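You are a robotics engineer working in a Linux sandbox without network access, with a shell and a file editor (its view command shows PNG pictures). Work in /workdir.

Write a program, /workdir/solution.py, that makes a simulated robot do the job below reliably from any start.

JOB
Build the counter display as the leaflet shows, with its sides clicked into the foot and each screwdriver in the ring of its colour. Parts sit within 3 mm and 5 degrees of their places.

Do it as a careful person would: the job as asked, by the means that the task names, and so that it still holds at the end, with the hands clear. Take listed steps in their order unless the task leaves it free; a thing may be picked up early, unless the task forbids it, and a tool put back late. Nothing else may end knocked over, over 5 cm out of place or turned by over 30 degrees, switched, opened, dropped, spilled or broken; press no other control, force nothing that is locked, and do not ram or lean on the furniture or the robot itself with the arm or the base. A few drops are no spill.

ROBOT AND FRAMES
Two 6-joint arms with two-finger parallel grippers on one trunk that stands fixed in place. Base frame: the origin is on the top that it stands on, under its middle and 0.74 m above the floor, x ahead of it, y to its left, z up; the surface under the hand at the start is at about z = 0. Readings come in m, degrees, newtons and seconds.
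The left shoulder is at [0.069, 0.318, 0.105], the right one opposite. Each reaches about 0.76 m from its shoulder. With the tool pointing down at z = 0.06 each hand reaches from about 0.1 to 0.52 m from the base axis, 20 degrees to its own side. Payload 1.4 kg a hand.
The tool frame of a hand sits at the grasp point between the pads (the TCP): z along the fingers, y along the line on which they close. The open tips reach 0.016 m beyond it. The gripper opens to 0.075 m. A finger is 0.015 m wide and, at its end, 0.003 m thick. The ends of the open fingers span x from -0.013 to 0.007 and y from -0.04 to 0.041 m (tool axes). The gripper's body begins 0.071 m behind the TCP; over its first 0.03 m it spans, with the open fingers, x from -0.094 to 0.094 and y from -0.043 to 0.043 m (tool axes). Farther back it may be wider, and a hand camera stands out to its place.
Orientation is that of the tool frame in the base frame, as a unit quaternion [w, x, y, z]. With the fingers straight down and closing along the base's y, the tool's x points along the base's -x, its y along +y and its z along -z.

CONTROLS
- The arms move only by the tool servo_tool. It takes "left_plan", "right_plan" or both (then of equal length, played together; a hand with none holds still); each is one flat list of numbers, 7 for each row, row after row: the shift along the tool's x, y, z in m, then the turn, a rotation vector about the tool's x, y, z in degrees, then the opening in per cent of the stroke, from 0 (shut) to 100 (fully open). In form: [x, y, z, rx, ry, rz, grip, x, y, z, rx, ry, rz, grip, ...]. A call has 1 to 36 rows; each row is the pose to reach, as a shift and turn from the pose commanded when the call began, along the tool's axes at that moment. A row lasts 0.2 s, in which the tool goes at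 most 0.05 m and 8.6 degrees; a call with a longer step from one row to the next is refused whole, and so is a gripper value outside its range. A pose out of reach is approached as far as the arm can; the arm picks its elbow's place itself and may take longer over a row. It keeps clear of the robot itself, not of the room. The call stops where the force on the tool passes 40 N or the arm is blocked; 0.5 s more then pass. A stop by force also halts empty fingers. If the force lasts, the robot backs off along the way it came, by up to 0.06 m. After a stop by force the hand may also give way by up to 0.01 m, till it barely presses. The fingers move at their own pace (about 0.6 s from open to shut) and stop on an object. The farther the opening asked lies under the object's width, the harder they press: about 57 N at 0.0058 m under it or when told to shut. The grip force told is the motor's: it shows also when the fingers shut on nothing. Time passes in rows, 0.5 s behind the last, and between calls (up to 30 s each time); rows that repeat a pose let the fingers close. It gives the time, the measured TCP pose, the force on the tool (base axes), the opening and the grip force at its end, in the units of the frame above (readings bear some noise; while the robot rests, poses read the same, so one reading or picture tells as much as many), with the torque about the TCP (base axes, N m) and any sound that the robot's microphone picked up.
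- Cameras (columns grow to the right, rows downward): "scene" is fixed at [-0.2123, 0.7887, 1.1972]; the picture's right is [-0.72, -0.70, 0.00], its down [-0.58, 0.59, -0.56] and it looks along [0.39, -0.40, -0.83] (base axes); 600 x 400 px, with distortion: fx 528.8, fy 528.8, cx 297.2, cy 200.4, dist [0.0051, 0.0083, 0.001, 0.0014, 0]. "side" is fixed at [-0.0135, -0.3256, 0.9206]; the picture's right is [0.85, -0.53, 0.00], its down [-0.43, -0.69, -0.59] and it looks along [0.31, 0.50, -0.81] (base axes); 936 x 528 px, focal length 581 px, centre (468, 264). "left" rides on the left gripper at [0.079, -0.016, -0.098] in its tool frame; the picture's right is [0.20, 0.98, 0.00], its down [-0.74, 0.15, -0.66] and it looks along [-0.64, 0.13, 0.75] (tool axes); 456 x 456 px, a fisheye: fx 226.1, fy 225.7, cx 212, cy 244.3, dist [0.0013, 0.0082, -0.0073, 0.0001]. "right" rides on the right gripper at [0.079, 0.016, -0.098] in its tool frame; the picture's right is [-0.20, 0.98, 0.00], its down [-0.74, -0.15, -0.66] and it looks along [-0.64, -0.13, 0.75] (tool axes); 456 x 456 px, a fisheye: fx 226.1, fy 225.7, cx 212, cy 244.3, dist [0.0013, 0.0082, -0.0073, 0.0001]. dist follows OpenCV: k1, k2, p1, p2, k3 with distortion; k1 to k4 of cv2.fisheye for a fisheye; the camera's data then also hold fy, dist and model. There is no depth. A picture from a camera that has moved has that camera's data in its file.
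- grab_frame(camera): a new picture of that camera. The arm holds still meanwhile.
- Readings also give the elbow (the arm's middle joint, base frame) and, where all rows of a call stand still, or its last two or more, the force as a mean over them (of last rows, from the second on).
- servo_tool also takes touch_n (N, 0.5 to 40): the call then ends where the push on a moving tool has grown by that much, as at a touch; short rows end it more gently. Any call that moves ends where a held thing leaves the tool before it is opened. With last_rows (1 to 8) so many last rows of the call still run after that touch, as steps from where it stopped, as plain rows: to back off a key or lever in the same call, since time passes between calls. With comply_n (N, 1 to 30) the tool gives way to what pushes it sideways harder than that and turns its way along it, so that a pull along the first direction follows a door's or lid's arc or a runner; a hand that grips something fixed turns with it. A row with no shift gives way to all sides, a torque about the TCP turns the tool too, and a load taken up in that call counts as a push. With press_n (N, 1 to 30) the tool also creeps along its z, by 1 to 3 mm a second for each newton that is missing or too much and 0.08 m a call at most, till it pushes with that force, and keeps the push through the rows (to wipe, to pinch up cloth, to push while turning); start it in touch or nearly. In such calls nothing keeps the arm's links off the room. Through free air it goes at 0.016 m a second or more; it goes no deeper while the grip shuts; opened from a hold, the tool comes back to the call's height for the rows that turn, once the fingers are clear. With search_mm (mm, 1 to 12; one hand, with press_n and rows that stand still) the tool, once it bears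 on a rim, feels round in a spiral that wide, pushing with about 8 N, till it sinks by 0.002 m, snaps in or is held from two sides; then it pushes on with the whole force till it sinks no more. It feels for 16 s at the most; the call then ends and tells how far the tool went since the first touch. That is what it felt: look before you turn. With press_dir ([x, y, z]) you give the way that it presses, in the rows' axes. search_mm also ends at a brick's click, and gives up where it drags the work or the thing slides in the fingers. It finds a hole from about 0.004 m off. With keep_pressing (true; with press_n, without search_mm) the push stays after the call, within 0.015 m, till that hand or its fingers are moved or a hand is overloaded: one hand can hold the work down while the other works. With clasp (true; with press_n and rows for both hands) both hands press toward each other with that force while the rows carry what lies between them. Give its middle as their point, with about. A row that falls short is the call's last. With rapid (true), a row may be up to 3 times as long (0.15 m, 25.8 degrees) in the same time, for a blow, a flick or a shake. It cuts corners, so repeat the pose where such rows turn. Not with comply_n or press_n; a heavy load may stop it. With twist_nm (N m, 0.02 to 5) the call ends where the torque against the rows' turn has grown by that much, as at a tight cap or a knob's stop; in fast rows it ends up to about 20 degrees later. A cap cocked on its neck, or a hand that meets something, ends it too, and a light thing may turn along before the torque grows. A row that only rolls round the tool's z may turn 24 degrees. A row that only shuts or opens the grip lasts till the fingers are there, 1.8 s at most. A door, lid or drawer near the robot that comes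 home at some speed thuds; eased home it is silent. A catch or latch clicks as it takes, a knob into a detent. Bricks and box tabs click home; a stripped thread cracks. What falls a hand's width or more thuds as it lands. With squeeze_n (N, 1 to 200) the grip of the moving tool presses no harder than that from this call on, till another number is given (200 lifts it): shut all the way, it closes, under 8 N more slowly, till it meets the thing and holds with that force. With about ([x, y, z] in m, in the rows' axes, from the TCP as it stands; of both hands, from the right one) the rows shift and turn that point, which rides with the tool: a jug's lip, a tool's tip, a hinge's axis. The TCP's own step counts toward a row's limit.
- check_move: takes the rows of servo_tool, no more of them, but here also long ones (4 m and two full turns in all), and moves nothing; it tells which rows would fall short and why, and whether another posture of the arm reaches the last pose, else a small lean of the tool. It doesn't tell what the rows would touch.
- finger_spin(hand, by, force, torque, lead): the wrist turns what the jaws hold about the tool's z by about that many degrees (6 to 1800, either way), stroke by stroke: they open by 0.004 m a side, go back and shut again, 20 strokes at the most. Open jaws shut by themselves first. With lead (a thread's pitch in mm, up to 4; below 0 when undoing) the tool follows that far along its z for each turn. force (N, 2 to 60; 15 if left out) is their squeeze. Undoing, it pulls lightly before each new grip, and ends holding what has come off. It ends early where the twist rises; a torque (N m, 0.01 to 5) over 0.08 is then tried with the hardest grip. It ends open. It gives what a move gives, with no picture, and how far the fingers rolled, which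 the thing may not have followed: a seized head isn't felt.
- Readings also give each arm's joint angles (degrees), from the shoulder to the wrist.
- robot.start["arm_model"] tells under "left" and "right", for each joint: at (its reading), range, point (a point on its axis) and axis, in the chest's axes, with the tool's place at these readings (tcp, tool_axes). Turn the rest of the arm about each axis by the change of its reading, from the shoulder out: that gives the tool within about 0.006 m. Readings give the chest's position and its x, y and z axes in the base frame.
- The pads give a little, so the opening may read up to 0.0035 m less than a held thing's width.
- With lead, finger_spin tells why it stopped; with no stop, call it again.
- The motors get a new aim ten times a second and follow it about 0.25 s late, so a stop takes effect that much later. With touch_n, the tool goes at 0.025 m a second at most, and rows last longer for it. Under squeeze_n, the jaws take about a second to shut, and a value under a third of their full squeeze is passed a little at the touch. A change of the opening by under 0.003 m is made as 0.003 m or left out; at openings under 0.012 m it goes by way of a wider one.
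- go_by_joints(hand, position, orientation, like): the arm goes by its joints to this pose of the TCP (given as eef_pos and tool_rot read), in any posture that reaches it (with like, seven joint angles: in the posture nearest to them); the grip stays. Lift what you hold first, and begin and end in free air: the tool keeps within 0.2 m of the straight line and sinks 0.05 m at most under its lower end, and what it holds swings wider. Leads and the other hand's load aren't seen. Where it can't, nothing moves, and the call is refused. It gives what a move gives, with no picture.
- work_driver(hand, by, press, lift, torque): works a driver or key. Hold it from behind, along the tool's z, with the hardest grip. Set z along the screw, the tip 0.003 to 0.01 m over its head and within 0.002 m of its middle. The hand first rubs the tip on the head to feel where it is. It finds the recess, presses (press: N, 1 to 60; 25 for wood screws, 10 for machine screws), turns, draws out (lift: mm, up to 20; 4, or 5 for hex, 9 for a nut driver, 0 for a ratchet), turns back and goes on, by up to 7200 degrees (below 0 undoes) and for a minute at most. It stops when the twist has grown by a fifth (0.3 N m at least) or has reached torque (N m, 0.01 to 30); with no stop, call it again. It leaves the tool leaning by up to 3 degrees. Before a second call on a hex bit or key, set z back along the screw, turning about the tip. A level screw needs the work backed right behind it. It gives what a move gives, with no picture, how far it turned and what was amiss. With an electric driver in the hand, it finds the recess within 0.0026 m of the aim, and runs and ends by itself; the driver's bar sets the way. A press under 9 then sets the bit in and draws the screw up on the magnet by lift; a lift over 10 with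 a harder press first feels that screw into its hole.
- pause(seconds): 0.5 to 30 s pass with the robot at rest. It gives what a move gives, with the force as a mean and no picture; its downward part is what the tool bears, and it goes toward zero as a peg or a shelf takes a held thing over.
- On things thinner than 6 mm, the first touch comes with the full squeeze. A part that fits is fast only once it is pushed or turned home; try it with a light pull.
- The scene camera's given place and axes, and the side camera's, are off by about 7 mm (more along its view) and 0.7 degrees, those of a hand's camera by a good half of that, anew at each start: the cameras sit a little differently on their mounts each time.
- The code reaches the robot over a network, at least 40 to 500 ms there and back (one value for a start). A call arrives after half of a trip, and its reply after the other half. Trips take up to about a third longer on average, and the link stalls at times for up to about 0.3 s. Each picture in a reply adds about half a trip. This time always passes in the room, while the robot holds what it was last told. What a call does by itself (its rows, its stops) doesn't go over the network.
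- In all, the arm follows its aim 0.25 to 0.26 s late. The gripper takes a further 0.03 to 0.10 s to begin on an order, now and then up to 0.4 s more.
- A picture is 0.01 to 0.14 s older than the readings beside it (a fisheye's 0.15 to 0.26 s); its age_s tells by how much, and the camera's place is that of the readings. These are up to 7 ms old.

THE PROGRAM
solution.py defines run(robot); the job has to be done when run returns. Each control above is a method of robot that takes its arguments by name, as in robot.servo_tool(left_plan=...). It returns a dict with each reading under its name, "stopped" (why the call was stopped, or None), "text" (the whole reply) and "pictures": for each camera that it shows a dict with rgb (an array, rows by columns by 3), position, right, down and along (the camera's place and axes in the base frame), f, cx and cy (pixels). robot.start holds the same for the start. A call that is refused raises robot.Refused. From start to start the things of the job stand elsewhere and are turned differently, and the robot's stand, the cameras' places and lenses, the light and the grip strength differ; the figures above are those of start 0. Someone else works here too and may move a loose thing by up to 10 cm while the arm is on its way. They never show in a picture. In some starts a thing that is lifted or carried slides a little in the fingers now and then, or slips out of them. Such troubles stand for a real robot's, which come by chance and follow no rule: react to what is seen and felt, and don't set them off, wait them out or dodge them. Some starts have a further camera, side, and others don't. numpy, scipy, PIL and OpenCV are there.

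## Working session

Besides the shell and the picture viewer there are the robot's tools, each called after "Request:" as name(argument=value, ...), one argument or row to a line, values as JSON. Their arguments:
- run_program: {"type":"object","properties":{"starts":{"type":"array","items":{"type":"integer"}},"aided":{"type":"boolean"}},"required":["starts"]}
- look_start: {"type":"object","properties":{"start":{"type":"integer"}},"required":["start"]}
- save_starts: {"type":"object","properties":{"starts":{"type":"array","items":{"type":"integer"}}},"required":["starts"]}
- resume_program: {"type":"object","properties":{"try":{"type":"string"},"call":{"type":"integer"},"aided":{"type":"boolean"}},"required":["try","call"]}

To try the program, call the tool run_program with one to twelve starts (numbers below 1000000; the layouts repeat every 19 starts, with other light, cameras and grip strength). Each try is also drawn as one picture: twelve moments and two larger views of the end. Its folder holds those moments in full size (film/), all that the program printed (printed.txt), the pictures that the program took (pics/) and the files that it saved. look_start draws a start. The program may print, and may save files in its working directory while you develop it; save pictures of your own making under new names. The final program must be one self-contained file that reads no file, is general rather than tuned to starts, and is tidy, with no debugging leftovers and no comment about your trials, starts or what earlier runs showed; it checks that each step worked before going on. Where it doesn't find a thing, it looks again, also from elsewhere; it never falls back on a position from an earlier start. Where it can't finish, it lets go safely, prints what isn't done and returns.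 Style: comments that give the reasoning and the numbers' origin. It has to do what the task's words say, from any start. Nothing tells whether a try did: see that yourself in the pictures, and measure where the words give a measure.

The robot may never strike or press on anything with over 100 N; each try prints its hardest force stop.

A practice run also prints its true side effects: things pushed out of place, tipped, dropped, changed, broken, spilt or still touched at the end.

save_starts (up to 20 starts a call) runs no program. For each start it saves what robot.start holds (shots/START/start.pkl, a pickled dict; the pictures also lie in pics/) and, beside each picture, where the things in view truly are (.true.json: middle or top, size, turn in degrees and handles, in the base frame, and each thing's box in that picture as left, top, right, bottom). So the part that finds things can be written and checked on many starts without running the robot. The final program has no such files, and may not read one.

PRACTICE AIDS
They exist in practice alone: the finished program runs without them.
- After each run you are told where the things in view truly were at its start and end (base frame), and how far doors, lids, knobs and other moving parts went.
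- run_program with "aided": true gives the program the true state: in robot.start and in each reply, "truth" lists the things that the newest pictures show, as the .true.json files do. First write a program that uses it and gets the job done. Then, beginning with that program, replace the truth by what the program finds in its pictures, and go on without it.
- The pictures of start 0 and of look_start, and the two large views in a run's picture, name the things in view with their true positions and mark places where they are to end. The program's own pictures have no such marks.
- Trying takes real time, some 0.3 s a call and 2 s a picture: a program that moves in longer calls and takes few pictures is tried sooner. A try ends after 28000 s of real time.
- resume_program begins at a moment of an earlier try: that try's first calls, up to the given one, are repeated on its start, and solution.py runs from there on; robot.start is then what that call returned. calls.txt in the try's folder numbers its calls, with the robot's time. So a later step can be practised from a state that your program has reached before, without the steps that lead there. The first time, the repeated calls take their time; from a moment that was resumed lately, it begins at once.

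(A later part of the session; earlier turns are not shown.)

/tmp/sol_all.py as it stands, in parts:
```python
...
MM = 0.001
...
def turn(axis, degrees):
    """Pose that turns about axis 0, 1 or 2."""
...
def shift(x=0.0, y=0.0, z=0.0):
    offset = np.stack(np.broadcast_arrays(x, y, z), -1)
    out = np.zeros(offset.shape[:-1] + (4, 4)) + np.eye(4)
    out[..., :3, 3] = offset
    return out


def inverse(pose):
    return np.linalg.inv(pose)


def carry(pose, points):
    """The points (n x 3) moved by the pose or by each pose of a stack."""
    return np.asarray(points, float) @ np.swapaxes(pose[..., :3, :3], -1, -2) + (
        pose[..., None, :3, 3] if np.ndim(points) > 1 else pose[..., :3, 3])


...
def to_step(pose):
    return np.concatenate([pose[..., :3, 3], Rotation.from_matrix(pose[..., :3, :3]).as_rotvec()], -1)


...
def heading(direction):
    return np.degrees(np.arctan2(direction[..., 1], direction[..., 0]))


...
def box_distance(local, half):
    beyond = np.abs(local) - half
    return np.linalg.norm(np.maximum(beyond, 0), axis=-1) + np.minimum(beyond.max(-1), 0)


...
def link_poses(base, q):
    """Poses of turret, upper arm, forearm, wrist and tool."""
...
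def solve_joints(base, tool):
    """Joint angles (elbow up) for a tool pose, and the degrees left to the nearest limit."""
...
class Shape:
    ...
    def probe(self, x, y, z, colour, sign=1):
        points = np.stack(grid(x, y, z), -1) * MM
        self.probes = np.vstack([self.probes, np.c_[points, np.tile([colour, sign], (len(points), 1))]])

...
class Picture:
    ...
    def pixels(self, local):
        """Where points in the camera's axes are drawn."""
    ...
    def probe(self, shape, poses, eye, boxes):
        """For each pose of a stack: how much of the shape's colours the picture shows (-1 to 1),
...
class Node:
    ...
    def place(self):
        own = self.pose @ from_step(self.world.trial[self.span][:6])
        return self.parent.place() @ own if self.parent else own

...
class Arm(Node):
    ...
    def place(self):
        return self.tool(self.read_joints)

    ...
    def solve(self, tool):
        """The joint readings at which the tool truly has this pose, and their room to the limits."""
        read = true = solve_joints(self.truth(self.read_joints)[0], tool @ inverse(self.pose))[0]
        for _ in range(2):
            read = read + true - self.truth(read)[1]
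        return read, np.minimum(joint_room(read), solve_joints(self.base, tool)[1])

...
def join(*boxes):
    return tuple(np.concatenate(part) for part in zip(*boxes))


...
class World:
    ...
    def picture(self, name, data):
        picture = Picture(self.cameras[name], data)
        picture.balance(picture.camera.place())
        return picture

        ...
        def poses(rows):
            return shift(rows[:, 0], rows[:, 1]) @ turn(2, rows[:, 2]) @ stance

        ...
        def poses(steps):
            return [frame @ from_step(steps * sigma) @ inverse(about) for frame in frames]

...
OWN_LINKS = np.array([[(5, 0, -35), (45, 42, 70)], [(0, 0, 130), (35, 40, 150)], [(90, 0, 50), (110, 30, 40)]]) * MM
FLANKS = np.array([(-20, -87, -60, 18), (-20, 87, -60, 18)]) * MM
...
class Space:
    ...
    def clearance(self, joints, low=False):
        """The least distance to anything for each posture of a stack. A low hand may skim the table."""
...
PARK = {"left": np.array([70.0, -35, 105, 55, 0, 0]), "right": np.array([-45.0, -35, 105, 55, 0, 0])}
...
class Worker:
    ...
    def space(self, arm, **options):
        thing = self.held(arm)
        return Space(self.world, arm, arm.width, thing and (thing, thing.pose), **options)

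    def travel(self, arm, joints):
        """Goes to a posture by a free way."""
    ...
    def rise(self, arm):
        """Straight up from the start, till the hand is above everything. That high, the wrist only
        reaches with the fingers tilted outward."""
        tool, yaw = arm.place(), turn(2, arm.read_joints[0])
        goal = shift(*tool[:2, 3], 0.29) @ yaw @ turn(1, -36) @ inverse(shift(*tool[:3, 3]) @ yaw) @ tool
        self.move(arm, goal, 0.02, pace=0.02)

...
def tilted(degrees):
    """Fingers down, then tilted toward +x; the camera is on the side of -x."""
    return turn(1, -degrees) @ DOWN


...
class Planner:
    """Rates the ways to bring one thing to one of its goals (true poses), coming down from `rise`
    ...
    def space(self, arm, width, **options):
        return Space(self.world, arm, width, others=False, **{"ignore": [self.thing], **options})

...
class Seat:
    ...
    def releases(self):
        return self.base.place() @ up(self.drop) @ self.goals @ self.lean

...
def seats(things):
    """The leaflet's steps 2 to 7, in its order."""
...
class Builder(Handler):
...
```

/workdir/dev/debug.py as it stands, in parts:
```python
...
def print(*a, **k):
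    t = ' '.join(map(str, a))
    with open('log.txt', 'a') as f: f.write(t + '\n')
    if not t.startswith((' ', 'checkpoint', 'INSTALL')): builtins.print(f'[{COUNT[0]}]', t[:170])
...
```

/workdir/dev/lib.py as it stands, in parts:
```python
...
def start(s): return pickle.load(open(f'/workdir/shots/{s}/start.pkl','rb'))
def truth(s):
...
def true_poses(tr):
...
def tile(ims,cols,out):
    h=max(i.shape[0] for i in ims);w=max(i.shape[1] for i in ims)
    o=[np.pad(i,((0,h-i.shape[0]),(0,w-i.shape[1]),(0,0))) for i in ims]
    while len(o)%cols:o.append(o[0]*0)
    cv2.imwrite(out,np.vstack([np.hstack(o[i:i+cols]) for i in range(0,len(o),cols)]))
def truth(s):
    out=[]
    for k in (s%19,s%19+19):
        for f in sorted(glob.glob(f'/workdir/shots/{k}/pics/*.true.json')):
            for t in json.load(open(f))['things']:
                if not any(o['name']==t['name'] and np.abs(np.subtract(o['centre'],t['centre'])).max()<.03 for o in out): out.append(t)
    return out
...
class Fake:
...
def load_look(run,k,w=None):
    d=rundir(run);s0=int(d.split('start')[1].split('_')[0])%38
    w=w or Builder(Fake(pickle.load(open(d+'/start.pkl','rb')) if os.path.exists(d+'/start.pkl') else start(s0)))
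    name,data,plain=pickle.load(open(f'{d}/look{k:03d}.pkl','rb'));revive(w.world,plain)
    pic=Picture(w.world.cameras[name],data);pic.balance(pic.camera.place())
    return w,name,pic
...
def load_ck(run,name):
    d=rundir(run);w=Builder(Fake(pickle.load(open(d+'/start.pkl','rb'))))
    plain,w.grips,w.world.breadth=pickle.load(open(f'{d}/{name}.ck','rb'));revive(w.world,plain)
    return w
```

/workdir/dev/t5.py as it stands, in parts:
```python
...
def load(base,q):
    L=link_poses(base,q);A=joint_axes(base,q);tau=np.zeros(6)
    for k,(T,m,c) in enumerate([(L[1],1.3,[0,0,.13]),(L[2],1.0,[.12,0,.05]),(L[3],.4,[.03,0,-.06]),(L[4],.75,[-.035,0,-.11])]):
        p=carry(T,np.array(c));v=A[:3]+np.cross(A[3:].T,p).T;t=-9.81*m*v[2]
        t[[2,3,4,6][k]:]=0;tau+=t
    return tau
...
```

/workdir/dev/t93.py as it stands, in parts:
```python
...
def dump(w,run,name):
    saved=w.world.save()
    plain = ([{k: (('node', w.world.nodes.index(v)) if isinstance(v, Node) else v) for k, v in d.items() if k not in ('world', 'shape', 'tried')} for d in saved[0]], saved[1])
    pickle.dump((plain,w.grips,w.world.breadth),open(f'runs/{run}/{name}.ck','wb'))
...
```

```bash
cd /workdir; grep -v "^  look\|bear\|checkpoint\|seen\|found" runs/060_start141/log.txt | sed -n '/INSTALL green/,$p' | cut -c1-150 | head -60; grep "^  look" runs/060_start141/log.txt | head -20 | cut -c1-220
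```

```text
INSTALL green driver t 1312.1 call 535
 PICK green driver left at [ 6.  0. 32.] z [-0.98  0.   -0.17] x [ 0.17 -0.   -0.98]
   clamp w 0.0277 [ 0.6  0.  -0.3  0.   0.3 -0. ]
     in hand w 0.0277 [ 1.1  0.1 -0.6 -0.1  0.9 -0.3]
 LAY green driver [0.43 0.63 0.01]
     in hand w 0.0277 [ 1.1  0.  -0.7 -0.3  1.3 -0.1]
 PICK green driver left at [ 7.  0. 34.] z [-0.94  0.   -0.34] x [-0.34  0.    0.94]
   clamp w 0.0274 [ 0.4  0.  -0.7  0.   0.1  0. ]
     in hand w 0.0274 [ 1.1 -0.1 -0.7 -0.1  0.3 -0.3]
 LAY green driver [0.26 0.12 0.04]
     refit green driver
     in hand w 0.0274 [ 1.8  0.1 -2.   0.1 -0.3 -1.7]
 PICK green driver right at [ 6.  0. 32.] z [-0.98  0.   -0.17] x [ 0.17 -0.   -0.98]
   clamp w 0.0277 [ 0.2  0.  -1.   0.   0.1  0. ]
     in hand w 0.0277 [-0.4  0.  -0.7  0.   0.2 -0.1]
 LAY green driver [0.25 0.13 0.04]
     in hand w 0.0277 [-0.4 -0.  -0.8 -0.2  1.1  0.2]
 PICK green driver left at [ 7.  0. 35.] z [-0.89  0.   -0.45] x [ 0.45 -0.   -0.89]
   clamp w 0.0277 [ 0.3  0.  -0.2 -0.   0.1 -0. ]
     in hand w 0.0277 [-0.7  0.1  0.7 -0.1  0.3  0. ]
 LAY green driver [0.14 0.39 0.01]
     in hand w 0.0277 [-0.8  0.1  1.  -0.1  1.8 -0.1]
INSTALL green driver t 1597.3 call 642
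 PICK green driver left at [ 7.  0. 35.] z [-0.84  0.   -0.54] x [ 0.54 -0.   -0.84]
   clamp w 0.0277 [ 0.2  0.  -0.8  0.  -0.3  0. ]
     in hand w 0.0277 [-0.1  0.  -0.8 -0.3  0.4  0.3]
 LAY green driver [0.45 0.56 0.01]
     in hand w 0.0277 [-0.4 -0.  -0.4 -0.4  0.6  0.2]
 PICK green driver left at [ 6.  0. 32.] z [-0.98  0.   -0.17] x [-0.17  0.    0.98]
   clamp w 0.0274 [-0.3  0.  -1.8  0.  -0.   0. ]
     in hand w 0.0274 [ 0.5  0.  -2.6 -0.  -0.3  0.1]
 LAY green driver [0.25 0.14 0.04]
     in hand w 0.0274 [ 1.2 -0.1 -3.4  0.1 -0.1  0. ]
 PICK green driver right at [ 7.  0. 34.] z [-0.94  0.   -0.34] x [-0.34  0.    0.94]
   clamp w 0.0274 [ 0.9  0.  -0.5  0.   0.1  0. ]
     refit green driver
     in hand w 0.0274 [-0.1 -0.1  5.1  0.5  7.6  0.6]
 LAY green driver [0.26 0.14 0.04]
     in hand w 0.0274 [0.9 0.  4.  0.3 8.1 0.6]
 PICK green driver right at [ 6.  0. 32.] z [-0.98  0.   -0.17] x [ 0.17 -0.   -0.98]
   clamp w 0.0277 [ 0.4  0.   0.8  0.   0.  -0. ]
     in hand w 0.0277 [ 0.  -0.1  0.5  0.2  0.7  0.2]
 LAY green driver [0.29 0.1  0.04]
     in hand w 0.0277 [-0.2  0.1  0.7  0.2  1.5  0.6]
INSTALL green driver t 1807.3 call 735
 PICK green driver right at [ 7.  0. 35.] z [-0.84  0.   -0.54] x [ 0.54 -0.   -0.84]
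   clamp w 0.0277 [-1.   0.  -0.6 -0.   0.   0. ]
     in hand w 0.0277 [-0.6 -0.1 -0.5  0.2  0.1  0.2]
 LAY green driver [0.34 0.13 0.04]
     in hand w 0.0277 [-0.6 -0.2 -0.6  0.3  0.5  0.3]
 PICK green driver left at [ 6.  0. 30.] z [-0.98  0.    0.17] x [0.17 0.   0.98]
   clamp w 0.0274 [-0.   0.  -1.3  0.   0.2  0. ]
     in hand w 0.0274 [-0.5  0.1 -2.   0.1  0.  -0.1]
 LAY green driver [0.25 0.13 0.04]
     in hand w 0.0274 [-0.6  0.1 -2.   0.1 -0.6  0. ]
 PICK green driver right at [ 6.  0. 32.] z [-0.98  0.   -0.17] x [-0.17  0.    0.98]
   clamp w 0.0277 [ 0.6  0.  -0.8  0.   0.1  0. ]
     in hand w 0.0277 [ 1.   0.  -1.4 -0.  -0.1  0.4]
 LAY green driver [0.3  0.08 0.04]
     in hand w 0.0277 [ 1.2  0.1 -1.8 -0.2 -0.1  0.3]
  look 1 scene c7 t17 [ 0. -0. -0. -0. -0.  0.] 
  look 2 scene c7 t17 [ 0. -0. -0. -0. -0.  0.] 
  look 3 side c8 t17 [ 0.  0.  0. -0.  0. -0.] 
  look 4 side c8 t17 [-0.  -2.3 -3.7  0.3 -0.   0.1] foot:0.94/166
  look 5 left c10 t25 [-1.9  3.4  3.1  4.9  1.2 -1.8] foot:0.91/196 rest:1.00/39 first:0.96/64
  look 6 left c10 t25 [ 0.4 -0.   0.5 -0.1  0.1  0.1] foot:0.91/196 rest:1.00/39 first:0.95/64
  look 7 left c12 t31 [ 1.8 -0.2  0.9 -0.5  0.1  0.6] foot:0.92/174 rest:1.00/30 sign:0.58/28 first:0.89/75 second:0.97/93 three:0.94/148 yellow:0.87/43 blue:0.79/38 red:0.80/40 orange:0.89/11 green:0.86/19
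  look 8 left c12 t31 [-0.1  0.1  0.2  0.   0.   0. ] foot:0.92/174 rest:1.00/30 leaflet:0.72/57 sign:0.57/27 first:0.90/75 second:0.97/94 three:0.94/148 yellow:0.86/43 blue:0.79/38 red:0.82/40 orange:0.91/11 green:0.84/
  look 9 left c15 t40 [-0.2 -1.7 -2.4  0.3  0.2 -0.1] foot:0.89/64 rest:0.93/91 sign:0.74/73 first:0.95/161 second:0.91/145 three:0.97/30
  look 10 left c15 t40 [ 0.1  0.  -0.2  0.   0.  -0. ] foot:0.88/64 rest:0.93/90 leaflet:1.00/23 sign:0.73/72 first:0.95/161 second:0.91/145 three:0.97/30
  look 11 left c17 t48 [-0.7 -0.3 -0.7 -0.1  0.1 -0.2] foot:0.99/103 rest:0.98/36 sign:0.72/27 first:1.00/58 second:0.93/24 three:0.94/183 yellow:0.94/37 red:0.95/18
  look 12 left c17 t48 [ 0.2 -0.3 -0.   0.   0.  -0.1] foot:0.99/103 rest:0.98/37 leaflet:0.59/63 sign:0.72/27 first:1.00/58 second:0.93/24 three:0.94/183 yellow:0.94/37 red:0.95/18
  look 13 left c19 t55 [ 0.5  0.7 -3.1  0.2 -0.   0.7] foot:0.93/105 three:0.94/92 yellow:0.83/41 blue:0.80/37 red:0.82/39 orange:0.84/14 green:0.95/21
  look 14 left c19 t55 [-0.1  0.5 -0.1  0.   0.1  0. ] foot:0.93/105 leaflet:0.61/26 three:0.94/92 yellow:0.83/41 blue:0.81/37 red:0.82/38 orange:0.84/14 green:0.95/21
  look 15 left c21 t61 [ 0.9 -0.7 -0.4  0.3 -0.3  0.1] foot:1.00/14 two:0.95/153 yellow:1.00/17 blue:0.78/36 red:0.86/30 orange:0.91/11 green:0.96/22
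  look 16 left c21 t61 [ 0.1  0.1  0.1  0.  -0.   0. ] foot:1.00/14 two:0.95/153 yellow:1.00/17 blue:0.78/36 red:0.86/30 orange:0.91/11 green:0.96/22
  look 17 right c24 t70 [ 2.   4.  -8.6 -4.6 -0.2 -0.1] rest:0.88/32 sign:0.98/40 second:0.90/51 three:0.68/37
  look 18 right c24 t70 [ 0.  -0.4  0.  -0.   0.  -0. ] rest:0.88/32 leaflet:0.57/31 sign:0.98/40 second:0.90/51 three:0.69/37
  look 19 right c26 t75 [-1.2 -2.2  2.3  0.2  0.  -0.3] rest:0.66/28 sign:0.87/38 three:0.73/6
  look 20 right c26 t75 [ 0.6 -1.4  0.6 -0.1  0.1 -0.1] rest:0.66/28 leaflet:0.78/25 sign:0.87/39 three:0.73/6
```

```bash
cd /workdir; for d in runs/0[3-6]*_start*; do if grep -q "FOOT MOVED" $d/log.txt 2>/dev/null; then echo "$d $(grep -E '^INSTALL|FOOT MOVED|SLIDE' $d/log.txt | awk '/FOOT MOVED/{printf "[%s] ", last} /INSTALL/{last=$2} /SLIDE/{last="slide"}')"; fi; done; ls runs | grep -c "^0[3-6]"; cat dev/t44.py
```

```text
runs/030_start11 [] 
runs/030_start13 [] 
runs/030_start15 [] 
runs/030_start21 [green] 
runs/030_start27 [] [green] 
runs/030_start37 [slide] [slide] [slide] 
runs/031_start14 [] 
runs/032_start16 [] [green] 
runs/032_start19 [] 
runs/032_start20 [] 
runs/032_start25 [] 
runs/032_start26 [] 
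runs/032_start28 [green] [green] 
runs/032_start42 [] 
runs/032_start50 [] 
runs/037_start50 [green] 
runs/038_start52 [] 
runs/038_start53 [] 
runs/038_start54 [] 
runs/038_start55 [] 
runs/038_start56 [slide] [slide] [slide] 
runs/038_start58 [] 
runs/038_start59 [] 
runs/038_start61 [] 
runs/038_start62 [] 
runs/040_start53 [] 
runs/041_start63 [] 
runs/041_start64 [] 
runs/041_start65 [] [green] 
runs/041_start66 [] 
runs/041_start67 [] 
runs/041_start68 [] 
runs/041_start69 [] 
runs/041_start70 [] 
runs/041_start71 [] 
runs/041_start73 [] 
runs/041_start74 [] 
runs/043_start75 [] [slide] [slide] 
runs/043_start77 [] 
runs/043_start79 [] 
runs/043_start80 [] 
runs/043_start81 [] 
runs/043_start82 [] 
runs/043_start83 [] 
runs/043_start84 [] [green] 
runs/043_start85 [] 
runs/043_start86 [] 
runs/045_start94 [slide] [slide] [slide] [slide] [slide] 
runs/046_start87 [] [green] 
runs/046_start88 [] [two-hole] [two-hole] 
runs/046_start89 [] [green] 
runs/046_start90 [] 
runs/046_start91 [] 
runs/046_start92 [] 
runs/046_start93 [] 
runs/046_start95 [] 
runs/046_start96 [] 
runs/046_start97 [] 
runs/046_start98 [green] 
runs/047_start88 [] 
runs/051_start100 [] 
runs/051_start101 [] 
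runs/051_start102 [] [green] 
runs/051_start103 [] [sign] 
runs/051_start104 [] 
runs/051_start105 [] 
runs/051_start106 [] 
runs/051_start108 [] [green] 
runs/051_start110 [] [green] 
runs/054_start103 [three-hole] 
runs/056_start113 [] [slide] [slide] [slide] [first] [second] [second] [second] [second] [second] [second] [second] [second] [second] [second] [second] [second] [second] [second] [second] [second] [second] [second] [second] [second] [second] [second] [second] [second] [second] [second] [second] [second] [second] [second] [second] [second] [second] [second] [second] [second] [second] [second] [second] [second] [second] [second] [second] [second] [second] 
runs/056_start114 [] 
runs/056_start117 [] 
runs/056_start118 [] 
runs/056_start119 [] 
runs/056_start120 [] 
runs/056_start121 [] 
runs/056_start122 [] 
runs/056_start123 [] 
runs/056_start124 [] 
runs/057_start132 [slide] [slide] [slide] [slide] 
runs/058_start125 [] 
runs/059_start126 [green] [green] 
runs/059_start127 [] 
runs/059_start128 [] 
runs/059_start133 [] 
runs/059_start134 [] 
runs/059_start137 [] 
runs/060_start139 [] 
runs/060_start140 [] 
runs/060_start141 [] 
runs/060_start142 [] [green] 
runs/060_start143 [] [green] 
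runs/060_start144 [] 
runs/060_start145 [red] [red] 
runs/060_start149 [] 
runs/060_start156 [] 
138
from t9 import *
w=truth_world(0);W=w.world;T=w.things
def rate(x,y,h):
    for t in T.values(): t.parent=t.pose=None
    T['foot'].reset(None,shift(x,y)@turn(2,h),spread(.1,.1));T['leaflet'].reset(None,shift(.52,y)@turn(1,LEAFLET_LEAN),spread(.1,.1));W.breadth=(y-.33,y+.33)
    out=[]
    for seat in seats(T):
        upper=[T['three-hole rail']] if seat.drop else []
        P=Planner(W,seat.part,seat.base.place()@up(seat.drop)@seat.goals[::2 if len(seat.goals)>2 else 1]@seat.lean,seat.entry+.015-seat.drop,upper)
        out.append(P.wanted.max());seat.part.reset(seat.base,seat.goal,spread(.1,.1))
    k=np.argmin(out);return '%5.1f%s'%(out[k],'ssRrSybrog'[k])
for h in map(int,sys.argv[1:]):
    print('heading',h,'x:',np.arange(.24,.43,.02))
    for y in (-.15,-.05,.05,.15,.22,.3,.38,.45):
        print('%5.2f'%y,' '.join(rate(x,y,h) for x in np.arange(.24,.43,.02)),flush=True)
```

```bash
cd /workdir; cat > dev/t112.py <<'E'
exec(open('/workdir/dev/lib.py').read())
order=['front','foot','first','second','three','two','sign','yellow','blue','red','orange','green']
w=Builder(Fake(start(0)))
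for d in sorted(glob.glob('/workdir/runs/0[3-6]*_start*')):
    s=int(d.split('start')[1])
    P=true_poses(truth(s))
    prev=P['foot'];out=[]
    for n in order:
        f=f'{d}/{n}.ck'
        if not os.path.exists(f): continue
        plain,_,_=pickle.load(open(f,'rb'))
        for dd in plain[0]:
            if dd.get('name')=='foot' and dd.get('pose') is not None: p=dd['pose']
        dist=np.linalg.norm((p-prev)[:2,3]);a=(heading(p[:3,0])-heading(prev[:3,0])+90)%180-90
        if dist>0.015 or abs(a)>4: out.append(f'{n}: {(prev[:2,3]*1e3).round()} {heading(prev[:3,0]):.0f} -> {(p[:2,3]*1e3).round()} {heading(p[:3,0]):.0f}')
        prev=p
    if out: print(d[14:],s%19,' | '.join(out))
E
python3 dev/t112.py
```

```text
030_start21 2 foot: [280. 295.] 95 -> [325. 327.] -1
030_start37 18 foot: [341. -36.] -179 -> [314. -54.] -6
038_start56 18 foot: [347. -40.] -179 -> [329. -47.] -6
038_start59 2 foot: [279. 289.] 95 -> [316. 331.] -3
041_start69 12 front: [336. 272.] 8 -> [314. 229.] 4
043_start75 18 foot: [345. -32.] -179 -> [327. -41.] -9
043_start78 2 foot: [284. 290.] 95 -> [323. 372.] -3
043_start81 5 front: [338. 181.] -3 -> [321. 122.] -2
043_start83 7 front: [313. -57.] 5 -> [243. -34.] 4
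045_start94 18 foot: [344. -37.] -179 -> [317. -48.] -7
046_start95 0 front: [331. 159.] 11 -> [285. 104.] 12
046_start96 1 front: [326. 371.] -6 -> [279. 330.] -5
046_start97 2 foot: [279. 291.] 95 -> [325. 359.] -3
054_start103 8 three: [323. 368.] 7 -> [330. 377.] 12
056_start113 18 foot: [337. -40.] -176 -> [347. -55.] -7 | first: [347. -55.] -7 -> [295. -49.] -20
056_start116 2 foot: [276. 295.] 95 -> [324. 385.] -5
056_start123 9 front: [309. -50.] 8 -> [244. -37.] 1
057_start132 18 foot: [344. -38.] -179 -> [322. -49.] -6
059_start135 2 foot: [278. 293.] 95 -> [322. 345.] -1
060_start140 7 front: [313. -57.] 5 -> [247. -26.] 5
060_start141 8 front: [324. 364.] 7 -> [267. 372.] 9
```

```bash
cd /workdir; cat > dev/t113.py <<'E'
exec(open('/workdir/dev/lib.py').read())
k=65
w=load_ck('060_start144','three')
w,name,pic=load_look('060_start144',k,w)
W=w.world
t=W.things['two-hole rail']
seat=w.seats[3]
p=Planner(W,t,seat.releases(),seat.rise,seat.ignore,narrow=True)
H=p.holds
def why(sp,j):
    links=sp.arm.links(j[None])
    pts=np.concatenate([carry(pose,s[:,:3]) for pose,s in zip(links[1:],sp.spheres)],1)[0]
    sph=np.concatenate(sp.spheres); lk=np.concatenate([[i]*len(s) for i,s in enumerate(sp.spheres)])
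    out=[]
    for k in range(len(sp.poses)):
        d=box_distance(carry(sp.local[k],pts),sp.half[k])-sph[:,3]
        if d.min()<0.008: out.append(f'box{k}@{(sp.poses[k][:3,3]*1e3).round()} link{lk[d.argmin()]} {(sph[d.argmin()]*1e3).round()} at {(pts[d.argmin()]*1e3).round()} {d.min()*1e3:.1f}')
    hand=np.vstack([sp.spheres[-1],FLANKS])
    for n,(link,(m,h)) in enumerate(zip(links,OWN_LINKS)):
        own=box_distance(carry(inverse(link)@links[-1],hand[:,:3])-m,h)-hand[:,3]
        if own.min()<0.008: out.append(f'own{n} {own.min()*1e3:.1f}')
    return out
for arm in p.arms:
    tools=t.place()@H.poses
    sp=p.space(arm,H.opening)
    j,room=arm.solve(tools)
    cl=sp.clearance(j,low=True)
    o=np.argsort(-np.minimum(np.minimum(room,10)/1000,cl))[:6]
    for i in o:
        print(arm.name,(H.poses[i][:3,3]*1e3).round(),H.poses[i][:3,2],H.poses[i][:3,0],(cl[i]*1e3).round(1),why(sp,j[i]))
        print('     back',why(sp,arm.solve(tools[i]@shift(z=-H.back))[0]))
E
python3 dev/t113.py; python3 - <<'E'
import cv2,glob
ims=[cv2.imread(f'/workdir/shots/{s}/pics/000_scene.png') for s in range(12)]
import numpy as np
ims=[cv2.resize(i,(480,320)) for i in ims]
cv2.imwrite('/workdir/v/a.png',np.vstack([np.hstack(ims[i:i+3]) for i in range(0,12,3)]))
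E
```

```text
left [ 0. 75. 23.] [ 0.    0.42 -0.91] [-0.   -0.91 -0.42] 1.7 ['box0@[-175.    0.  450.] link3 [  86.  -18. -101.   22.] at [ 74. -39.  79.] 1.7']
     back ['box0@[-175.    0.  450.] link3 [  86.  -18. -101.   22.] at [ 72. -29. 101.] -0.1']
left [ 0. 60. 23.] [ 0.    0.42 -0.91] [-0.   -0.91 -0.42] -0.9 ['box0@[-175.    0.  450.] link3 [  86.  -18. -101.   22.] at [ 71. -25.  79.] -0.9']
     back ['box0@[-175.    0.  450.] link3 [  86.  -18. -101.   22.] at [ 69. -14. 101.] -2.7']
left [ 0. 45. 23.] [ 0.    0.26 -0.97] [-0.   -0.97 -0.26] -1.5 ['box0@[-175.    0.  450.] link3 [  86.  -18. -101.   22.] at [ 70. -21.  99.] -1.5', 'box37@[  60. -300.  105.] link2 [ 75.   0. -74.  32.] at [ 115. -197.  215.] 2.9']
     back ['box0@[-175.    0.  450.] link3 [  86.  -18. -101.   22.] at [ 69. -15. 123.] -2.6']
left [ 0. 45. 23.] [ 0.    0.42 -0.91] [-0.   -0.91 -0.42] -3.5 ['box0@[-175.    0.  450.] link3 [  86.  -18. -101.   22.] at [ 69. -10.  79.] -3.5']
     back ['box0@[-175.    0.  450.] link3 [  86.  -18. -101.   22.] at [ 67.   1. 101.] -5.3']
left [ 0. 90. 23.] [ 0.    0.42 -0.91] [-0.   -0.91 -0.42] -4.0 ['box0@[-175.    0.  450.] link3 [  86.  -18. -101.   22.] at [ 76. -54.  79.] 4.2', 'box37@[  60. -300.  105.] link2 [ 75.   0. -74.  32.] at [ 117. -208.  224.] -4.0']
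     back ['box0@[-175.    0.  450.] link3 [  86.  -18. -101.   22.] at [ 74. -44. 101.] 2.4', 'box37@[  60. -300.  105.] link3 [-83. -34. -63.  11.] at [  88. -213.  138.] 7.6']
left [ 0. 30. 23.] [ 0.    0.26 -0.97] [-0.   -0.97 -0.26] -4.1 ['box0@[-175.    0.  450.] link3 [  86.  -18. -101.   22.] at [68. -6. 99.] -4.1']
     back ['box0@[-175.    0.  450.] link3 [  86.  -18. -101.   22.] at [ 67.   0. 123.] -5.2']
right [ 0. 30. 23.] [ 0.   -0.42 -0.91] [-0.    0.91 -0.42] 1.7 ['box3@[  60. -300.   70.] link3 [  88.   20. -106.   22.] at [ 106. -237.   83.] 7.9', 'own0 1.7', 'own1 2.8']
     back ['box3@[  60. -300.   70.] link3 [  88.   20. -106.   22.] at [ 108. -248.  105.] -0.3', 'own0 -6.8', 'own1 -16.9']
right [ 0. 60. 23.] [-0.    0.09 -1.  ] [-0.    1.    0.09] 1.1 ['box0@[-175.    0.  450.] link3 [-80.  30. -82.  15.] at [ 65. -60.  97.] 1.1']
     back ['box0@[-175.    0.  450.] link3 [-80.  30. -82.  15.] at [ 65. -58. 122.] 0.1']
right [ 0. 45. 23.] [ 0.   -0.09 -1.  ] [-0.    1.   -0.09] -0.2 ['box0@[-175.    0.  450.] link3 [-83.  34. -63.  11.] at [ 61. -56.  93.] -0.2', 'own1 7.5']
     back ['box0@[-175.    0.  450.] link3 [-83.  34. -63.  11.] at [ 61. -58. 117.] 0.5']
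right [ 0. 15. 23.] [ 0.   -0.42 -0.91] [-0.    0.91 -0.42] -0.4 ['box0@[-175.    0.  450.] link3 [-83.  34. -63.  11.] at [ 61. -54. 116.] -0.4']
     back ['box0@[-175.    0.  450.] link3 [-83.  34. -63.  11.] at [ 62. -65. 138.] 4.7', 'own0 5.3', 'own1 -4.9']
right [ 0. 30. 23.] [ 0.   -0.26 -0.97] [-0.    0.97 -0.26] -0.5 ['box0@[-175.    0.  450.] link3 [-83.  34. -63.  11.] at [ 61. -54. 106.] -0.5', 'own1 2.4']
     back ['box0@[-175.    0.  450.] link3 [-83.  34. -63.  11.] at [ 62. -60. 130.] 1.8', 'own0 5.3', 'own1 4.5']
right [ 0. 75. 23.] [-0.    0.09 -1.  ] [-0.    1.    0.09] -1.3 ['own0 0.0', 'own1 -1.3']
     back ['own1 5.5']
```

View /workdir/v/a.png

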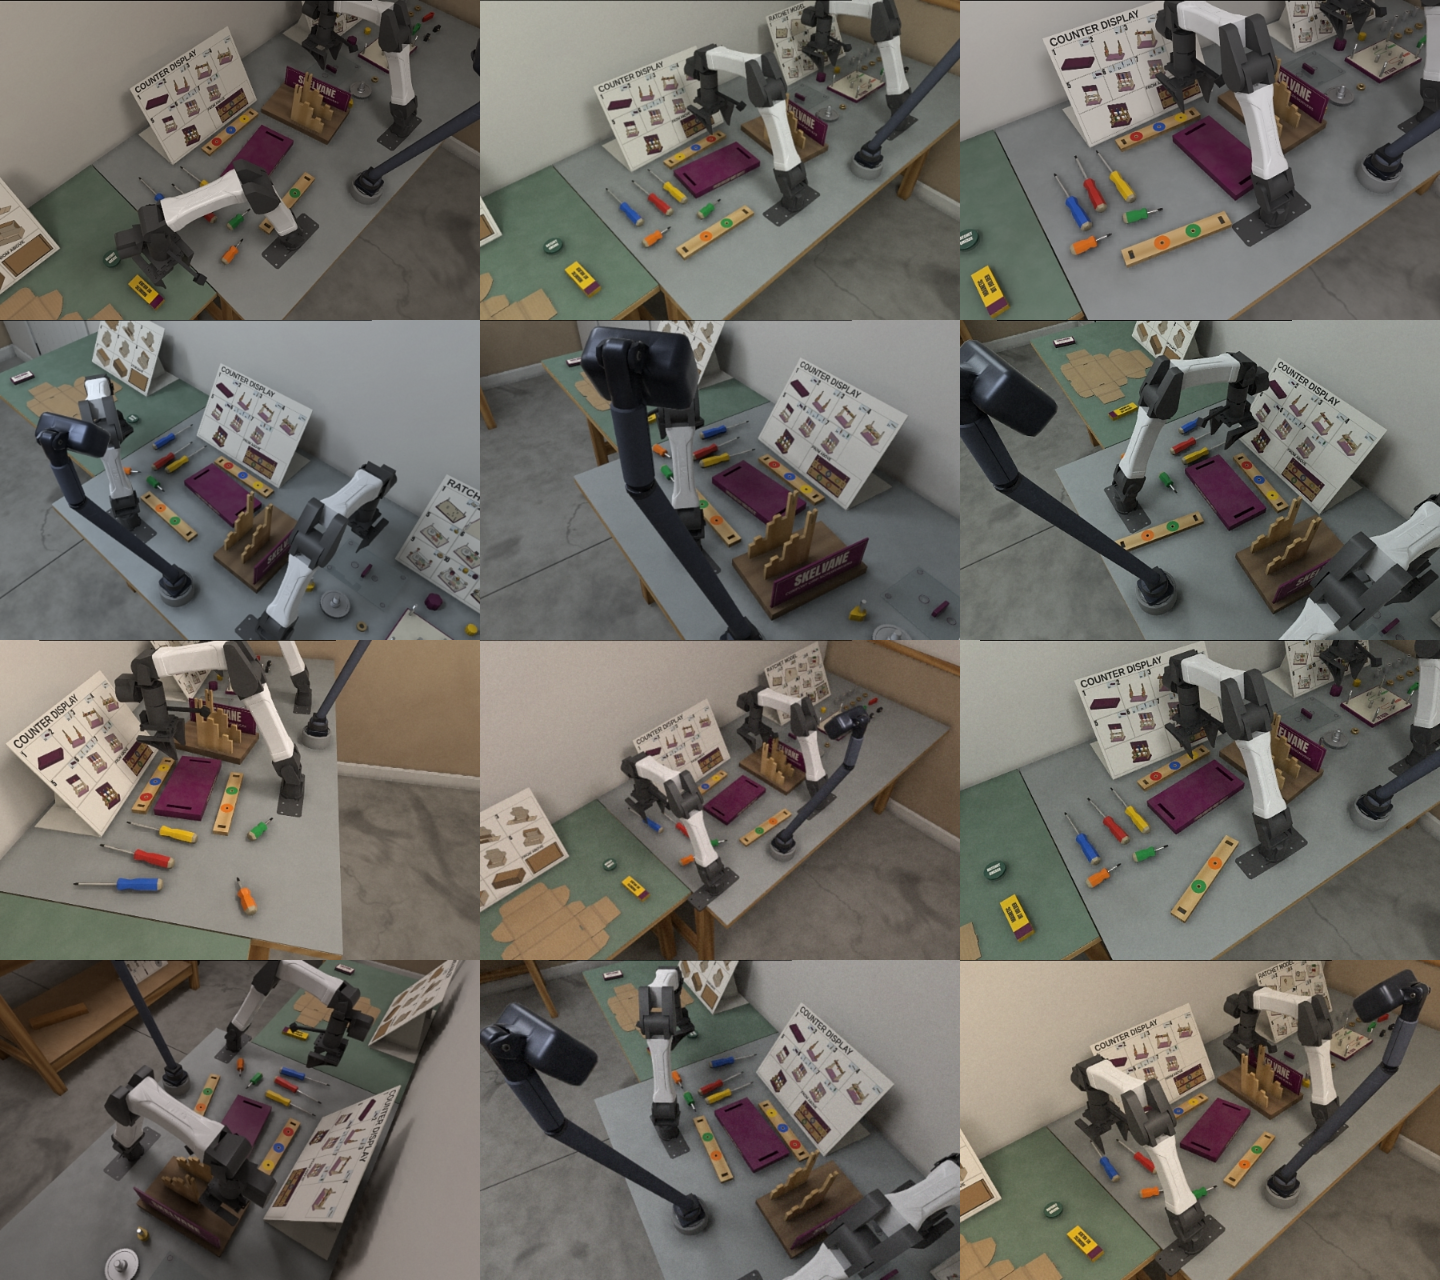

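```bash
cd /workdir; cat > dev/t114.py <<'E'
exec(open('/workdir/dev/lib.py').read())
ims=[]
for s in (0,2,3,5,6,8,9,10,11):
    st=start(s);w=Builder(Fake(st));W=w.world
    pic=W.picture('scene',st['pictures']['scene']);eye=pic.camera.place()
    c=pic.pixels(carry(inverse(eye),np.array([[0,0,.06]])))[0]
    S=4
    im=cv2.resize((255*(st['pictures']['scene']['rgb']/255.)**.6).astype('uint8')[...,::-1],None,fx=S,fy=S,interpolation=cv2.INTER_CUBIC)
    im=cv2.copyMakeBorder(im,300,300,300,300,cv2.BORDER_CONSTANT)
    def poly(P,col):
        q=((pic.pixels(carry(inverse(eye),np.array(P)*MM))+.5)*S+300).round().astype(np.int32);cv2.polylines(im,[q],True,col,1)
    a=np.linspace(0,6.283,40)
    for z,r,col in((0,50,(0,255,0)),(30,50,(0,255,255)),(70,35,(0,0,255))): poly(np.c_[r*np.cos(a),r*np.sin(a),0*a+z],col)
    poly([(0,0,0),(0,0,300)],(255,255,0))
    poly([(0,0,60),(-100,0,300)],(255,0,255))
    x,y=((c+.5)*S+300).astype(int)
    ims.append(im[y-240:y+200,x-220:x+220])
tile(ims,3,'/workdir/v/a.png')
E
python3 dev/t114.py; ls dev/x*.py; grep -l check_move dev/*.py
```

```text
dev/x0.py
dev/x1.py
dev/x2.py
dev/x20.py
dev/x21.py
dev/x22.py
dev/x23.py
dev/x3.py
dev/x30.py
dev/x4.py
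dev/x7.py
dev/x8.py
dev/x9.py
dev/x7.py
dev/x8.py
```

View /workdir/v/a.png

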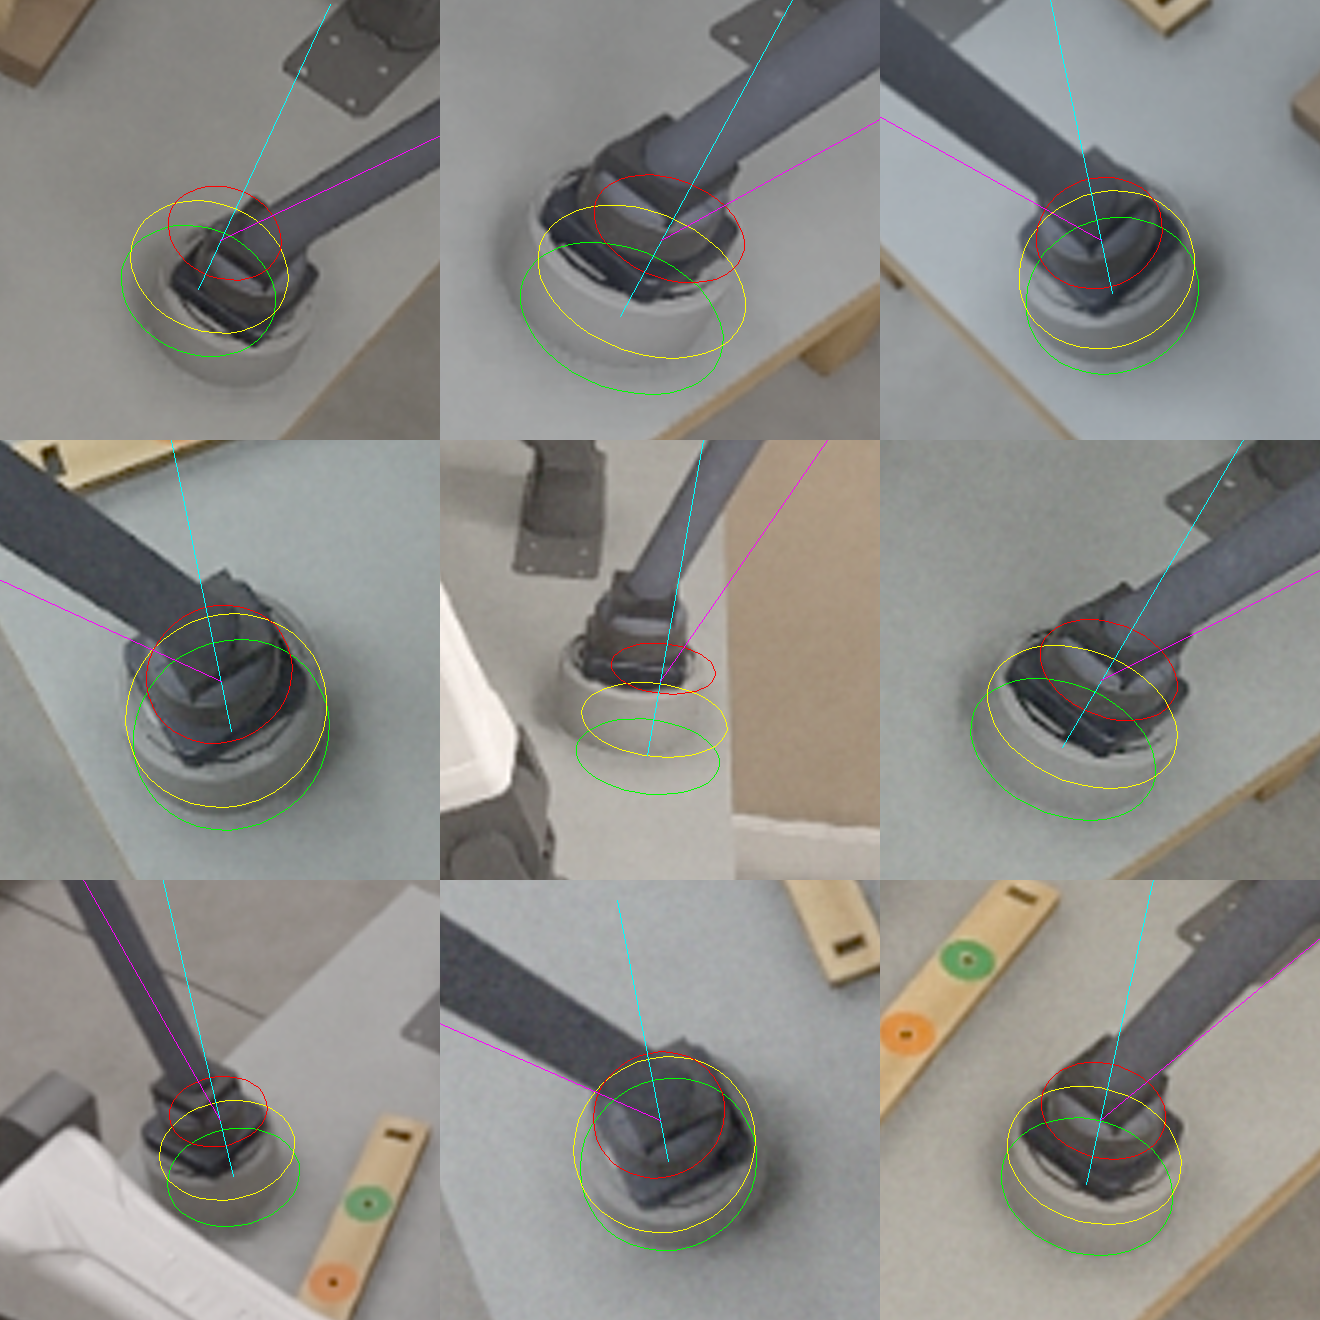

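```bash
cd /workdir; cat dev/x8.py; cat dev/build.sh; cat dev/x0.py; cat dev/x21.py
```

```text
def run(robot):
    w = Builder(robot); out = []
    for hand, arm in w.arms.items():
        if arm.place()[2, 3] < 0.2: w.rise(arm)
        w.travel(arm, PARK[hand])
    arm = w.arms['left']; t = w.things['orange driver']
    place = shift(.157, .2776, .0125) @ turn(2, -68) @ turn(1, -90)
    place = shift(.157, .2776, 0) @ turn(2, -68) @ t.shape.stances[0][0]
    H = holds_for(t)
    for k, hold in enumerate(H.poses):
        tool = place @ hold
        q, room = arm.solve(np.array([tool @ shift(z=-H.back), tool, up(H.lift) @ tool]))
        if room.min() < 2: continue
        safe = q[0].copy(); safe[1:4] = [10, 90, 60]
        qs = np.vstack([np.linspace(arm.read_joints, safe, 9)[1:], np.linspace(safe, q[0], 21)[1:], np.linspace(q[0], q[1], 5)[1:], np.linspace(q[1], q[2], 5)[1:]])
        steps = to_step(inverse(arm.aim) @ link_poses(arm.base, qs)[-1])
        rows = np.c_[steps[:, :3], np.degrees(steps[:, 3:]), np.full(len(steps), 60.)]
        r = robot.check_move(left_plan=rows.ravel().tolist())
        out.append((k, qs, r['text']))
        print('  ', k, q[1].round(), r['text'][:230])
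    print(list(r))
    pickle.dump(out, open('probe.pkl', 'wb'))
#!/bin/bash
# usage: build.sh [main.py]  -> solution.py with debug hooks; no argument: final
cd /workdir
python3 - "$@" <<'P'
import glob,sys
s='\n\n'.join(open(f).read() for f in sorted(glob.glob('src/*.py')))
if len(sys.argv)>1: s+=open('dev/debug.py').read()+'\n'+open(sys.argv[1]).read()
exec(compile(s,'solution.py','exec'),{});open('solution.py','w').write(s)
P

class Deaf(str):
    n = 0
    def __add__(s, o): return s
    def __contains__(s, k):
        Deaf.n += 1
        return Deaf.n > 10
def run(robot):
    self = resume(Builder, robot, '046_start90', 'crit')
    seat = SEAT[0] = self.seats[0]; seat.arm = seat.part.parent; seat.hand = seat.goal @ inverse(seat.part.pose)
    spot = seat.offsets().mean(0)[:2]
    self.sink(seat, spot); self.sounds = Deaf(); self.click(seat, spot); self.sounds = ''; self.release(seat)
    print(self.insist(self.install, seat)); self.insist(self.withdraw)
```

```bash
cd /workdir; cat > dev/x31.py <<'E'
def run(robot):
    w = Builder(robot); out = []
    for hand, arm in w.arms.items():
        if arm.place()[2, 3] < 0.2: w.rise(arm)
        w.travel(arm, PARK[hand])
    rng = np.random.default_rng(0)
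    for hand, sg in (('left', 1), ('right', -1)):
        arm = w.arms[hand]; n = 0
        while n < 45:
            yaw, tilt, y = rng.choice([-90, 90]) + rng.uniform(-50, 50), rng.uniform(-25, 25), rng.uniform(-0.06, 0.06)
            z = rng.choice([0.022, 0.05])
            xs = np.r_[np.arange(0.2, 0.13, -0.02), np.arange(0.13, 0.055, -0.005)]
            tools = shift(xs, y, z) @ turn(2, yaw) @ tilted(tilt)
            q, room = solve_joints(arm.base, tools)
            if room.min() < 4: continue
            n += 1
            safe = q[0].copy(); safe[1:4] = [10, 90, 60]
            qs = np.vstack([np.linspace(arm.read_joints, safe, 9)[1:], np.linspace(safe, q[0], 9)[1:], q[1:]])
            steps = to_step(inverse(arm.aim) @ link_poses(arm.base, qs)[-1])
            rows = np.c_[steps[:, :3], np.degrees(steps[:, 3:]), np.full(len(steps), 70.)]
            try: r = robot.check_move(**{hand + '_plan': rows.ravel().tolist()})
            except robot.Refused as e:
                print('  refused', e); continue
            out.append((hand, qs, r['text']))
            print('  ', hand, round(yaw), round(tilt), round(y, 3), z, len(qs), r['text'][:260])
    pickle.dump(out, open('probe.pkl', 'wb'))
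E
dev/build.sh dev/x31.py
```

```text
(no output)
```

Request:
run_program(
  starts=[0],
)

```text
start 0: the program ran to its end; ended at 30 s after 94 calls; force stops 0; side effects: none; picture: runs/061_start0/film.png
truly, at the start (base frame, m): display foot middle [0.331, 0.159, 0.013], turned -79.0 degrees; display sign middle [0.37, -0.194, 0.06], turned 11.0 degrees; green stubby screwdriver middle [0.22, 0.363, 0.013], turned -1.0 degrees; orange stubby screwdriver middle [0.157, 0.452, 0.013], turned 7.0 degrees; two-hole rail middle [0.151, 0.21, 0.007], turned 96.0 degrees; red screwdriver middle [0.366, 0.425, 0.013], turned 92.0 degrees; blue screwdriver middle [0.466, 0.491, 0.013], turned 89.0 degrees; yellow screwdriver middle [0.4, 0.356, 0.013], turned 95.0 degrees; three-hole rail middle [0.489, 0.133, 0.007], turned -88.0 degrees; stepped display side middle [0.304, -0.064, 0.101], turned -79.0 degrees; stepped display side middle [0.318, -0.133, 0.101], turned -79.0 degrees; yellow bit holder carton middle [0.245, 0.71, 0.008], turned 5.0 degrees; clear model cover middle [0.425, -0.37, 0.012], turned -90.0 degrees; yellow selector cam middle [0.265, -0.273, 0.029], turned -20.0 degrees; toothed ratchet wheel middle [0.275, -0.36, 0.025], turned -90.0 degrees; slotted panel rest middle [0.357, -0.125, 0.013], turned -79.0 degrees
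truly, at the end (base frame, m): display foot middle [0.331, 0.159, 0.013], turned -79.0 degrees; display sign middle [0.37, -0.194, 0.06], turned 11.0 degrees; green stubby screwdriver middle [0.22, 0.363, 0.013], turned -1.0 degrees; orange stubby screwdriver middle [0.157, 0.452, 0.013], turned 7.0 degrees; two-hole rail middle [0.151, 0.21, 0.007], turned 96.0 degrees; red screwdriver middle [0.366, 0.425, 0.013], turned 92.0 degrees; blue screwdriver middle [0.466, 0.491, 0.013], turned 89.0 degrees; yellow screwdriver middle [0.4, 0.356, 0.013], turned 95.0 degrees; three-hole rail middle [0.489, 0.133, 0.007], turned -88.0 degrees; stepped display side middle [0.304, -0.064, 0.101], turned -79.0 degrees; stepped display side middle [0.318, -0.133, 0.101], turned -79.0 degrees; wide bronze bush middle [0.27, -0.45, 0.005], turned -90.0 degrees; toothed ratchet wheel middle [0.275, -0.36, 0.025], turned -90.0 degrees; ratchet model base middle [0.325, -0.62, 0.037], turned -90.0 degrees; yellow selector cam middle [0.265, -0.273, 0.029], turned -20.0 degrees; yellow bit holder carton middle [0.245, 0.71, 0.008], turned 5.0 degrees
```

```bash
cd /workdir; head -12 runs/061_start0/log.txt | cut -c1-330; python3 - <<'E'
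import pickle
o=pickle.load(open('/workdir/runs/061_start0/probe.pkl','rb'))
print(o[0][2]); print(o[50][2])
E
```

```text
   left -49 5 0.028 0.05 35 left hand would fall short: row 30, 31, 32, 33, 34, 35 (row 30: the arm would meet the robot's body; short by 0.006 m and 0.0 degrees; no clear posture reaches the last pose from here)
   left -137 11 -0.039 0.05 35 left hand would fall short: row 8, 29, 30, 31, 32, 33, 34, 35 (row 8: joint 4 at its end (1 is at the shoulder); short by 0.081 m and 224.0 degrees; no clear posture reaches the last pose from here)
   left -86 -10 -0.009 0.05 35 left hand would fall short: row 28, 29, 30, 31, 32, 33, 34, 35 (row 28: the arm would meet the robot's body; short by 0.003 m and 0.0 degrees; no clear posture reaches the last pose from here)
   left -128 9 0.018 0.022 35 left hand would fall short: row 8, 21, 22, 23, 24, 25, 26, 27, 28, 29, 30, 31, 32, 33, 34, 35 (row 8: joint 4 at its end (1 is at the shoulder); short by 0.079 m and 227.0 degrees; no clear posture reaches the last pose from here)
   left -102 25 0.058 0.05 35 left hand would fall short: row 32, 33, 34, 35 (row 32: the arm would meet the robot's body; short by 0.005 m and 0.0 degrees; no clear posture reaches the last pose from here; it does with the tool turned by [3.0, 13.0, -6.0] degrees about the base axes)
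   left -75 9 -0.013 0.05 35 left hand would fall short: row 29, 30, 31, 32, 33, 34, 35 (row 29: the arm would meet the robot's body; short by 0.005 m and 0.0 degrees; no clear posture reaches the last pose from here)
   left -51 22 -0.017 0.022 35 left hand would fall short: row 29, 30, 31, 32, 33, 34, 35 (row 29: the arm would meet the robot's body; short by 0.005 m and 0.0 degrees; no clear posture reaches the last pose from here)
   left -57 14 -0.031 0.022 35 left hand would fall short: row 32, 33, 34, 35 (row 32: the arm would meet the robot's body; short by 0.004 m and 0.0 degrees; no clear posture reaches the last pose from here)
   left -129 6 0.051 0.022 35 left hand would fall short: row 8, 23, 24, 25, 26, 27, 28, 29, 30, 31, 32, 33, 34, 35 (row 8: joint 4 at its end (1 is at the shoulder); short by 0.077 m and 227.0 degrees; no clear posture reaches the last pose from here; it does with the tool turned by [-30.
   left -45 0 -0.009 0.022 35 left hand would fall short: row 32, 33, 34, 35 (row 32: the arm would meet the robot's body; short by 0.003 m and 0.0 degrees; no clear posture reaches the last pose from here)
   left -67 11 0.052 0.022 35 left hand would fall short: row 29, 30, 31, 32, 33, 34, 35 (row 29: the arm would meet the robot's body; short by 0.003 m and 0.0 degrees; no clear posture reaches the last pose from here)
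   left -67 21 0.056 0.022 35 left hand would fall short: row 30, 31, 32, 33, 34, 35 (row 30: the arm would meet the robot's body; short by 0.005 m and 0.0 degrees; no clear posture reaches the last pose from here)
left hand would fall short: row 30, 31, 32, 33, 34, 35 (row 30: the arm would meet the robot's body; short by 0.006 m and 0.0 degrees; no clear posture reaches the last pose from here)
right hand would fall short: row 33, 34, 35 (row 33: the arm would meet the robot's body; short by 0.008 m and 0.0 degrees; no clear posture reaches the last pose from here; it does with the tool turned by [21.0, 20.0, -8.0] degrees about the base axes)
```

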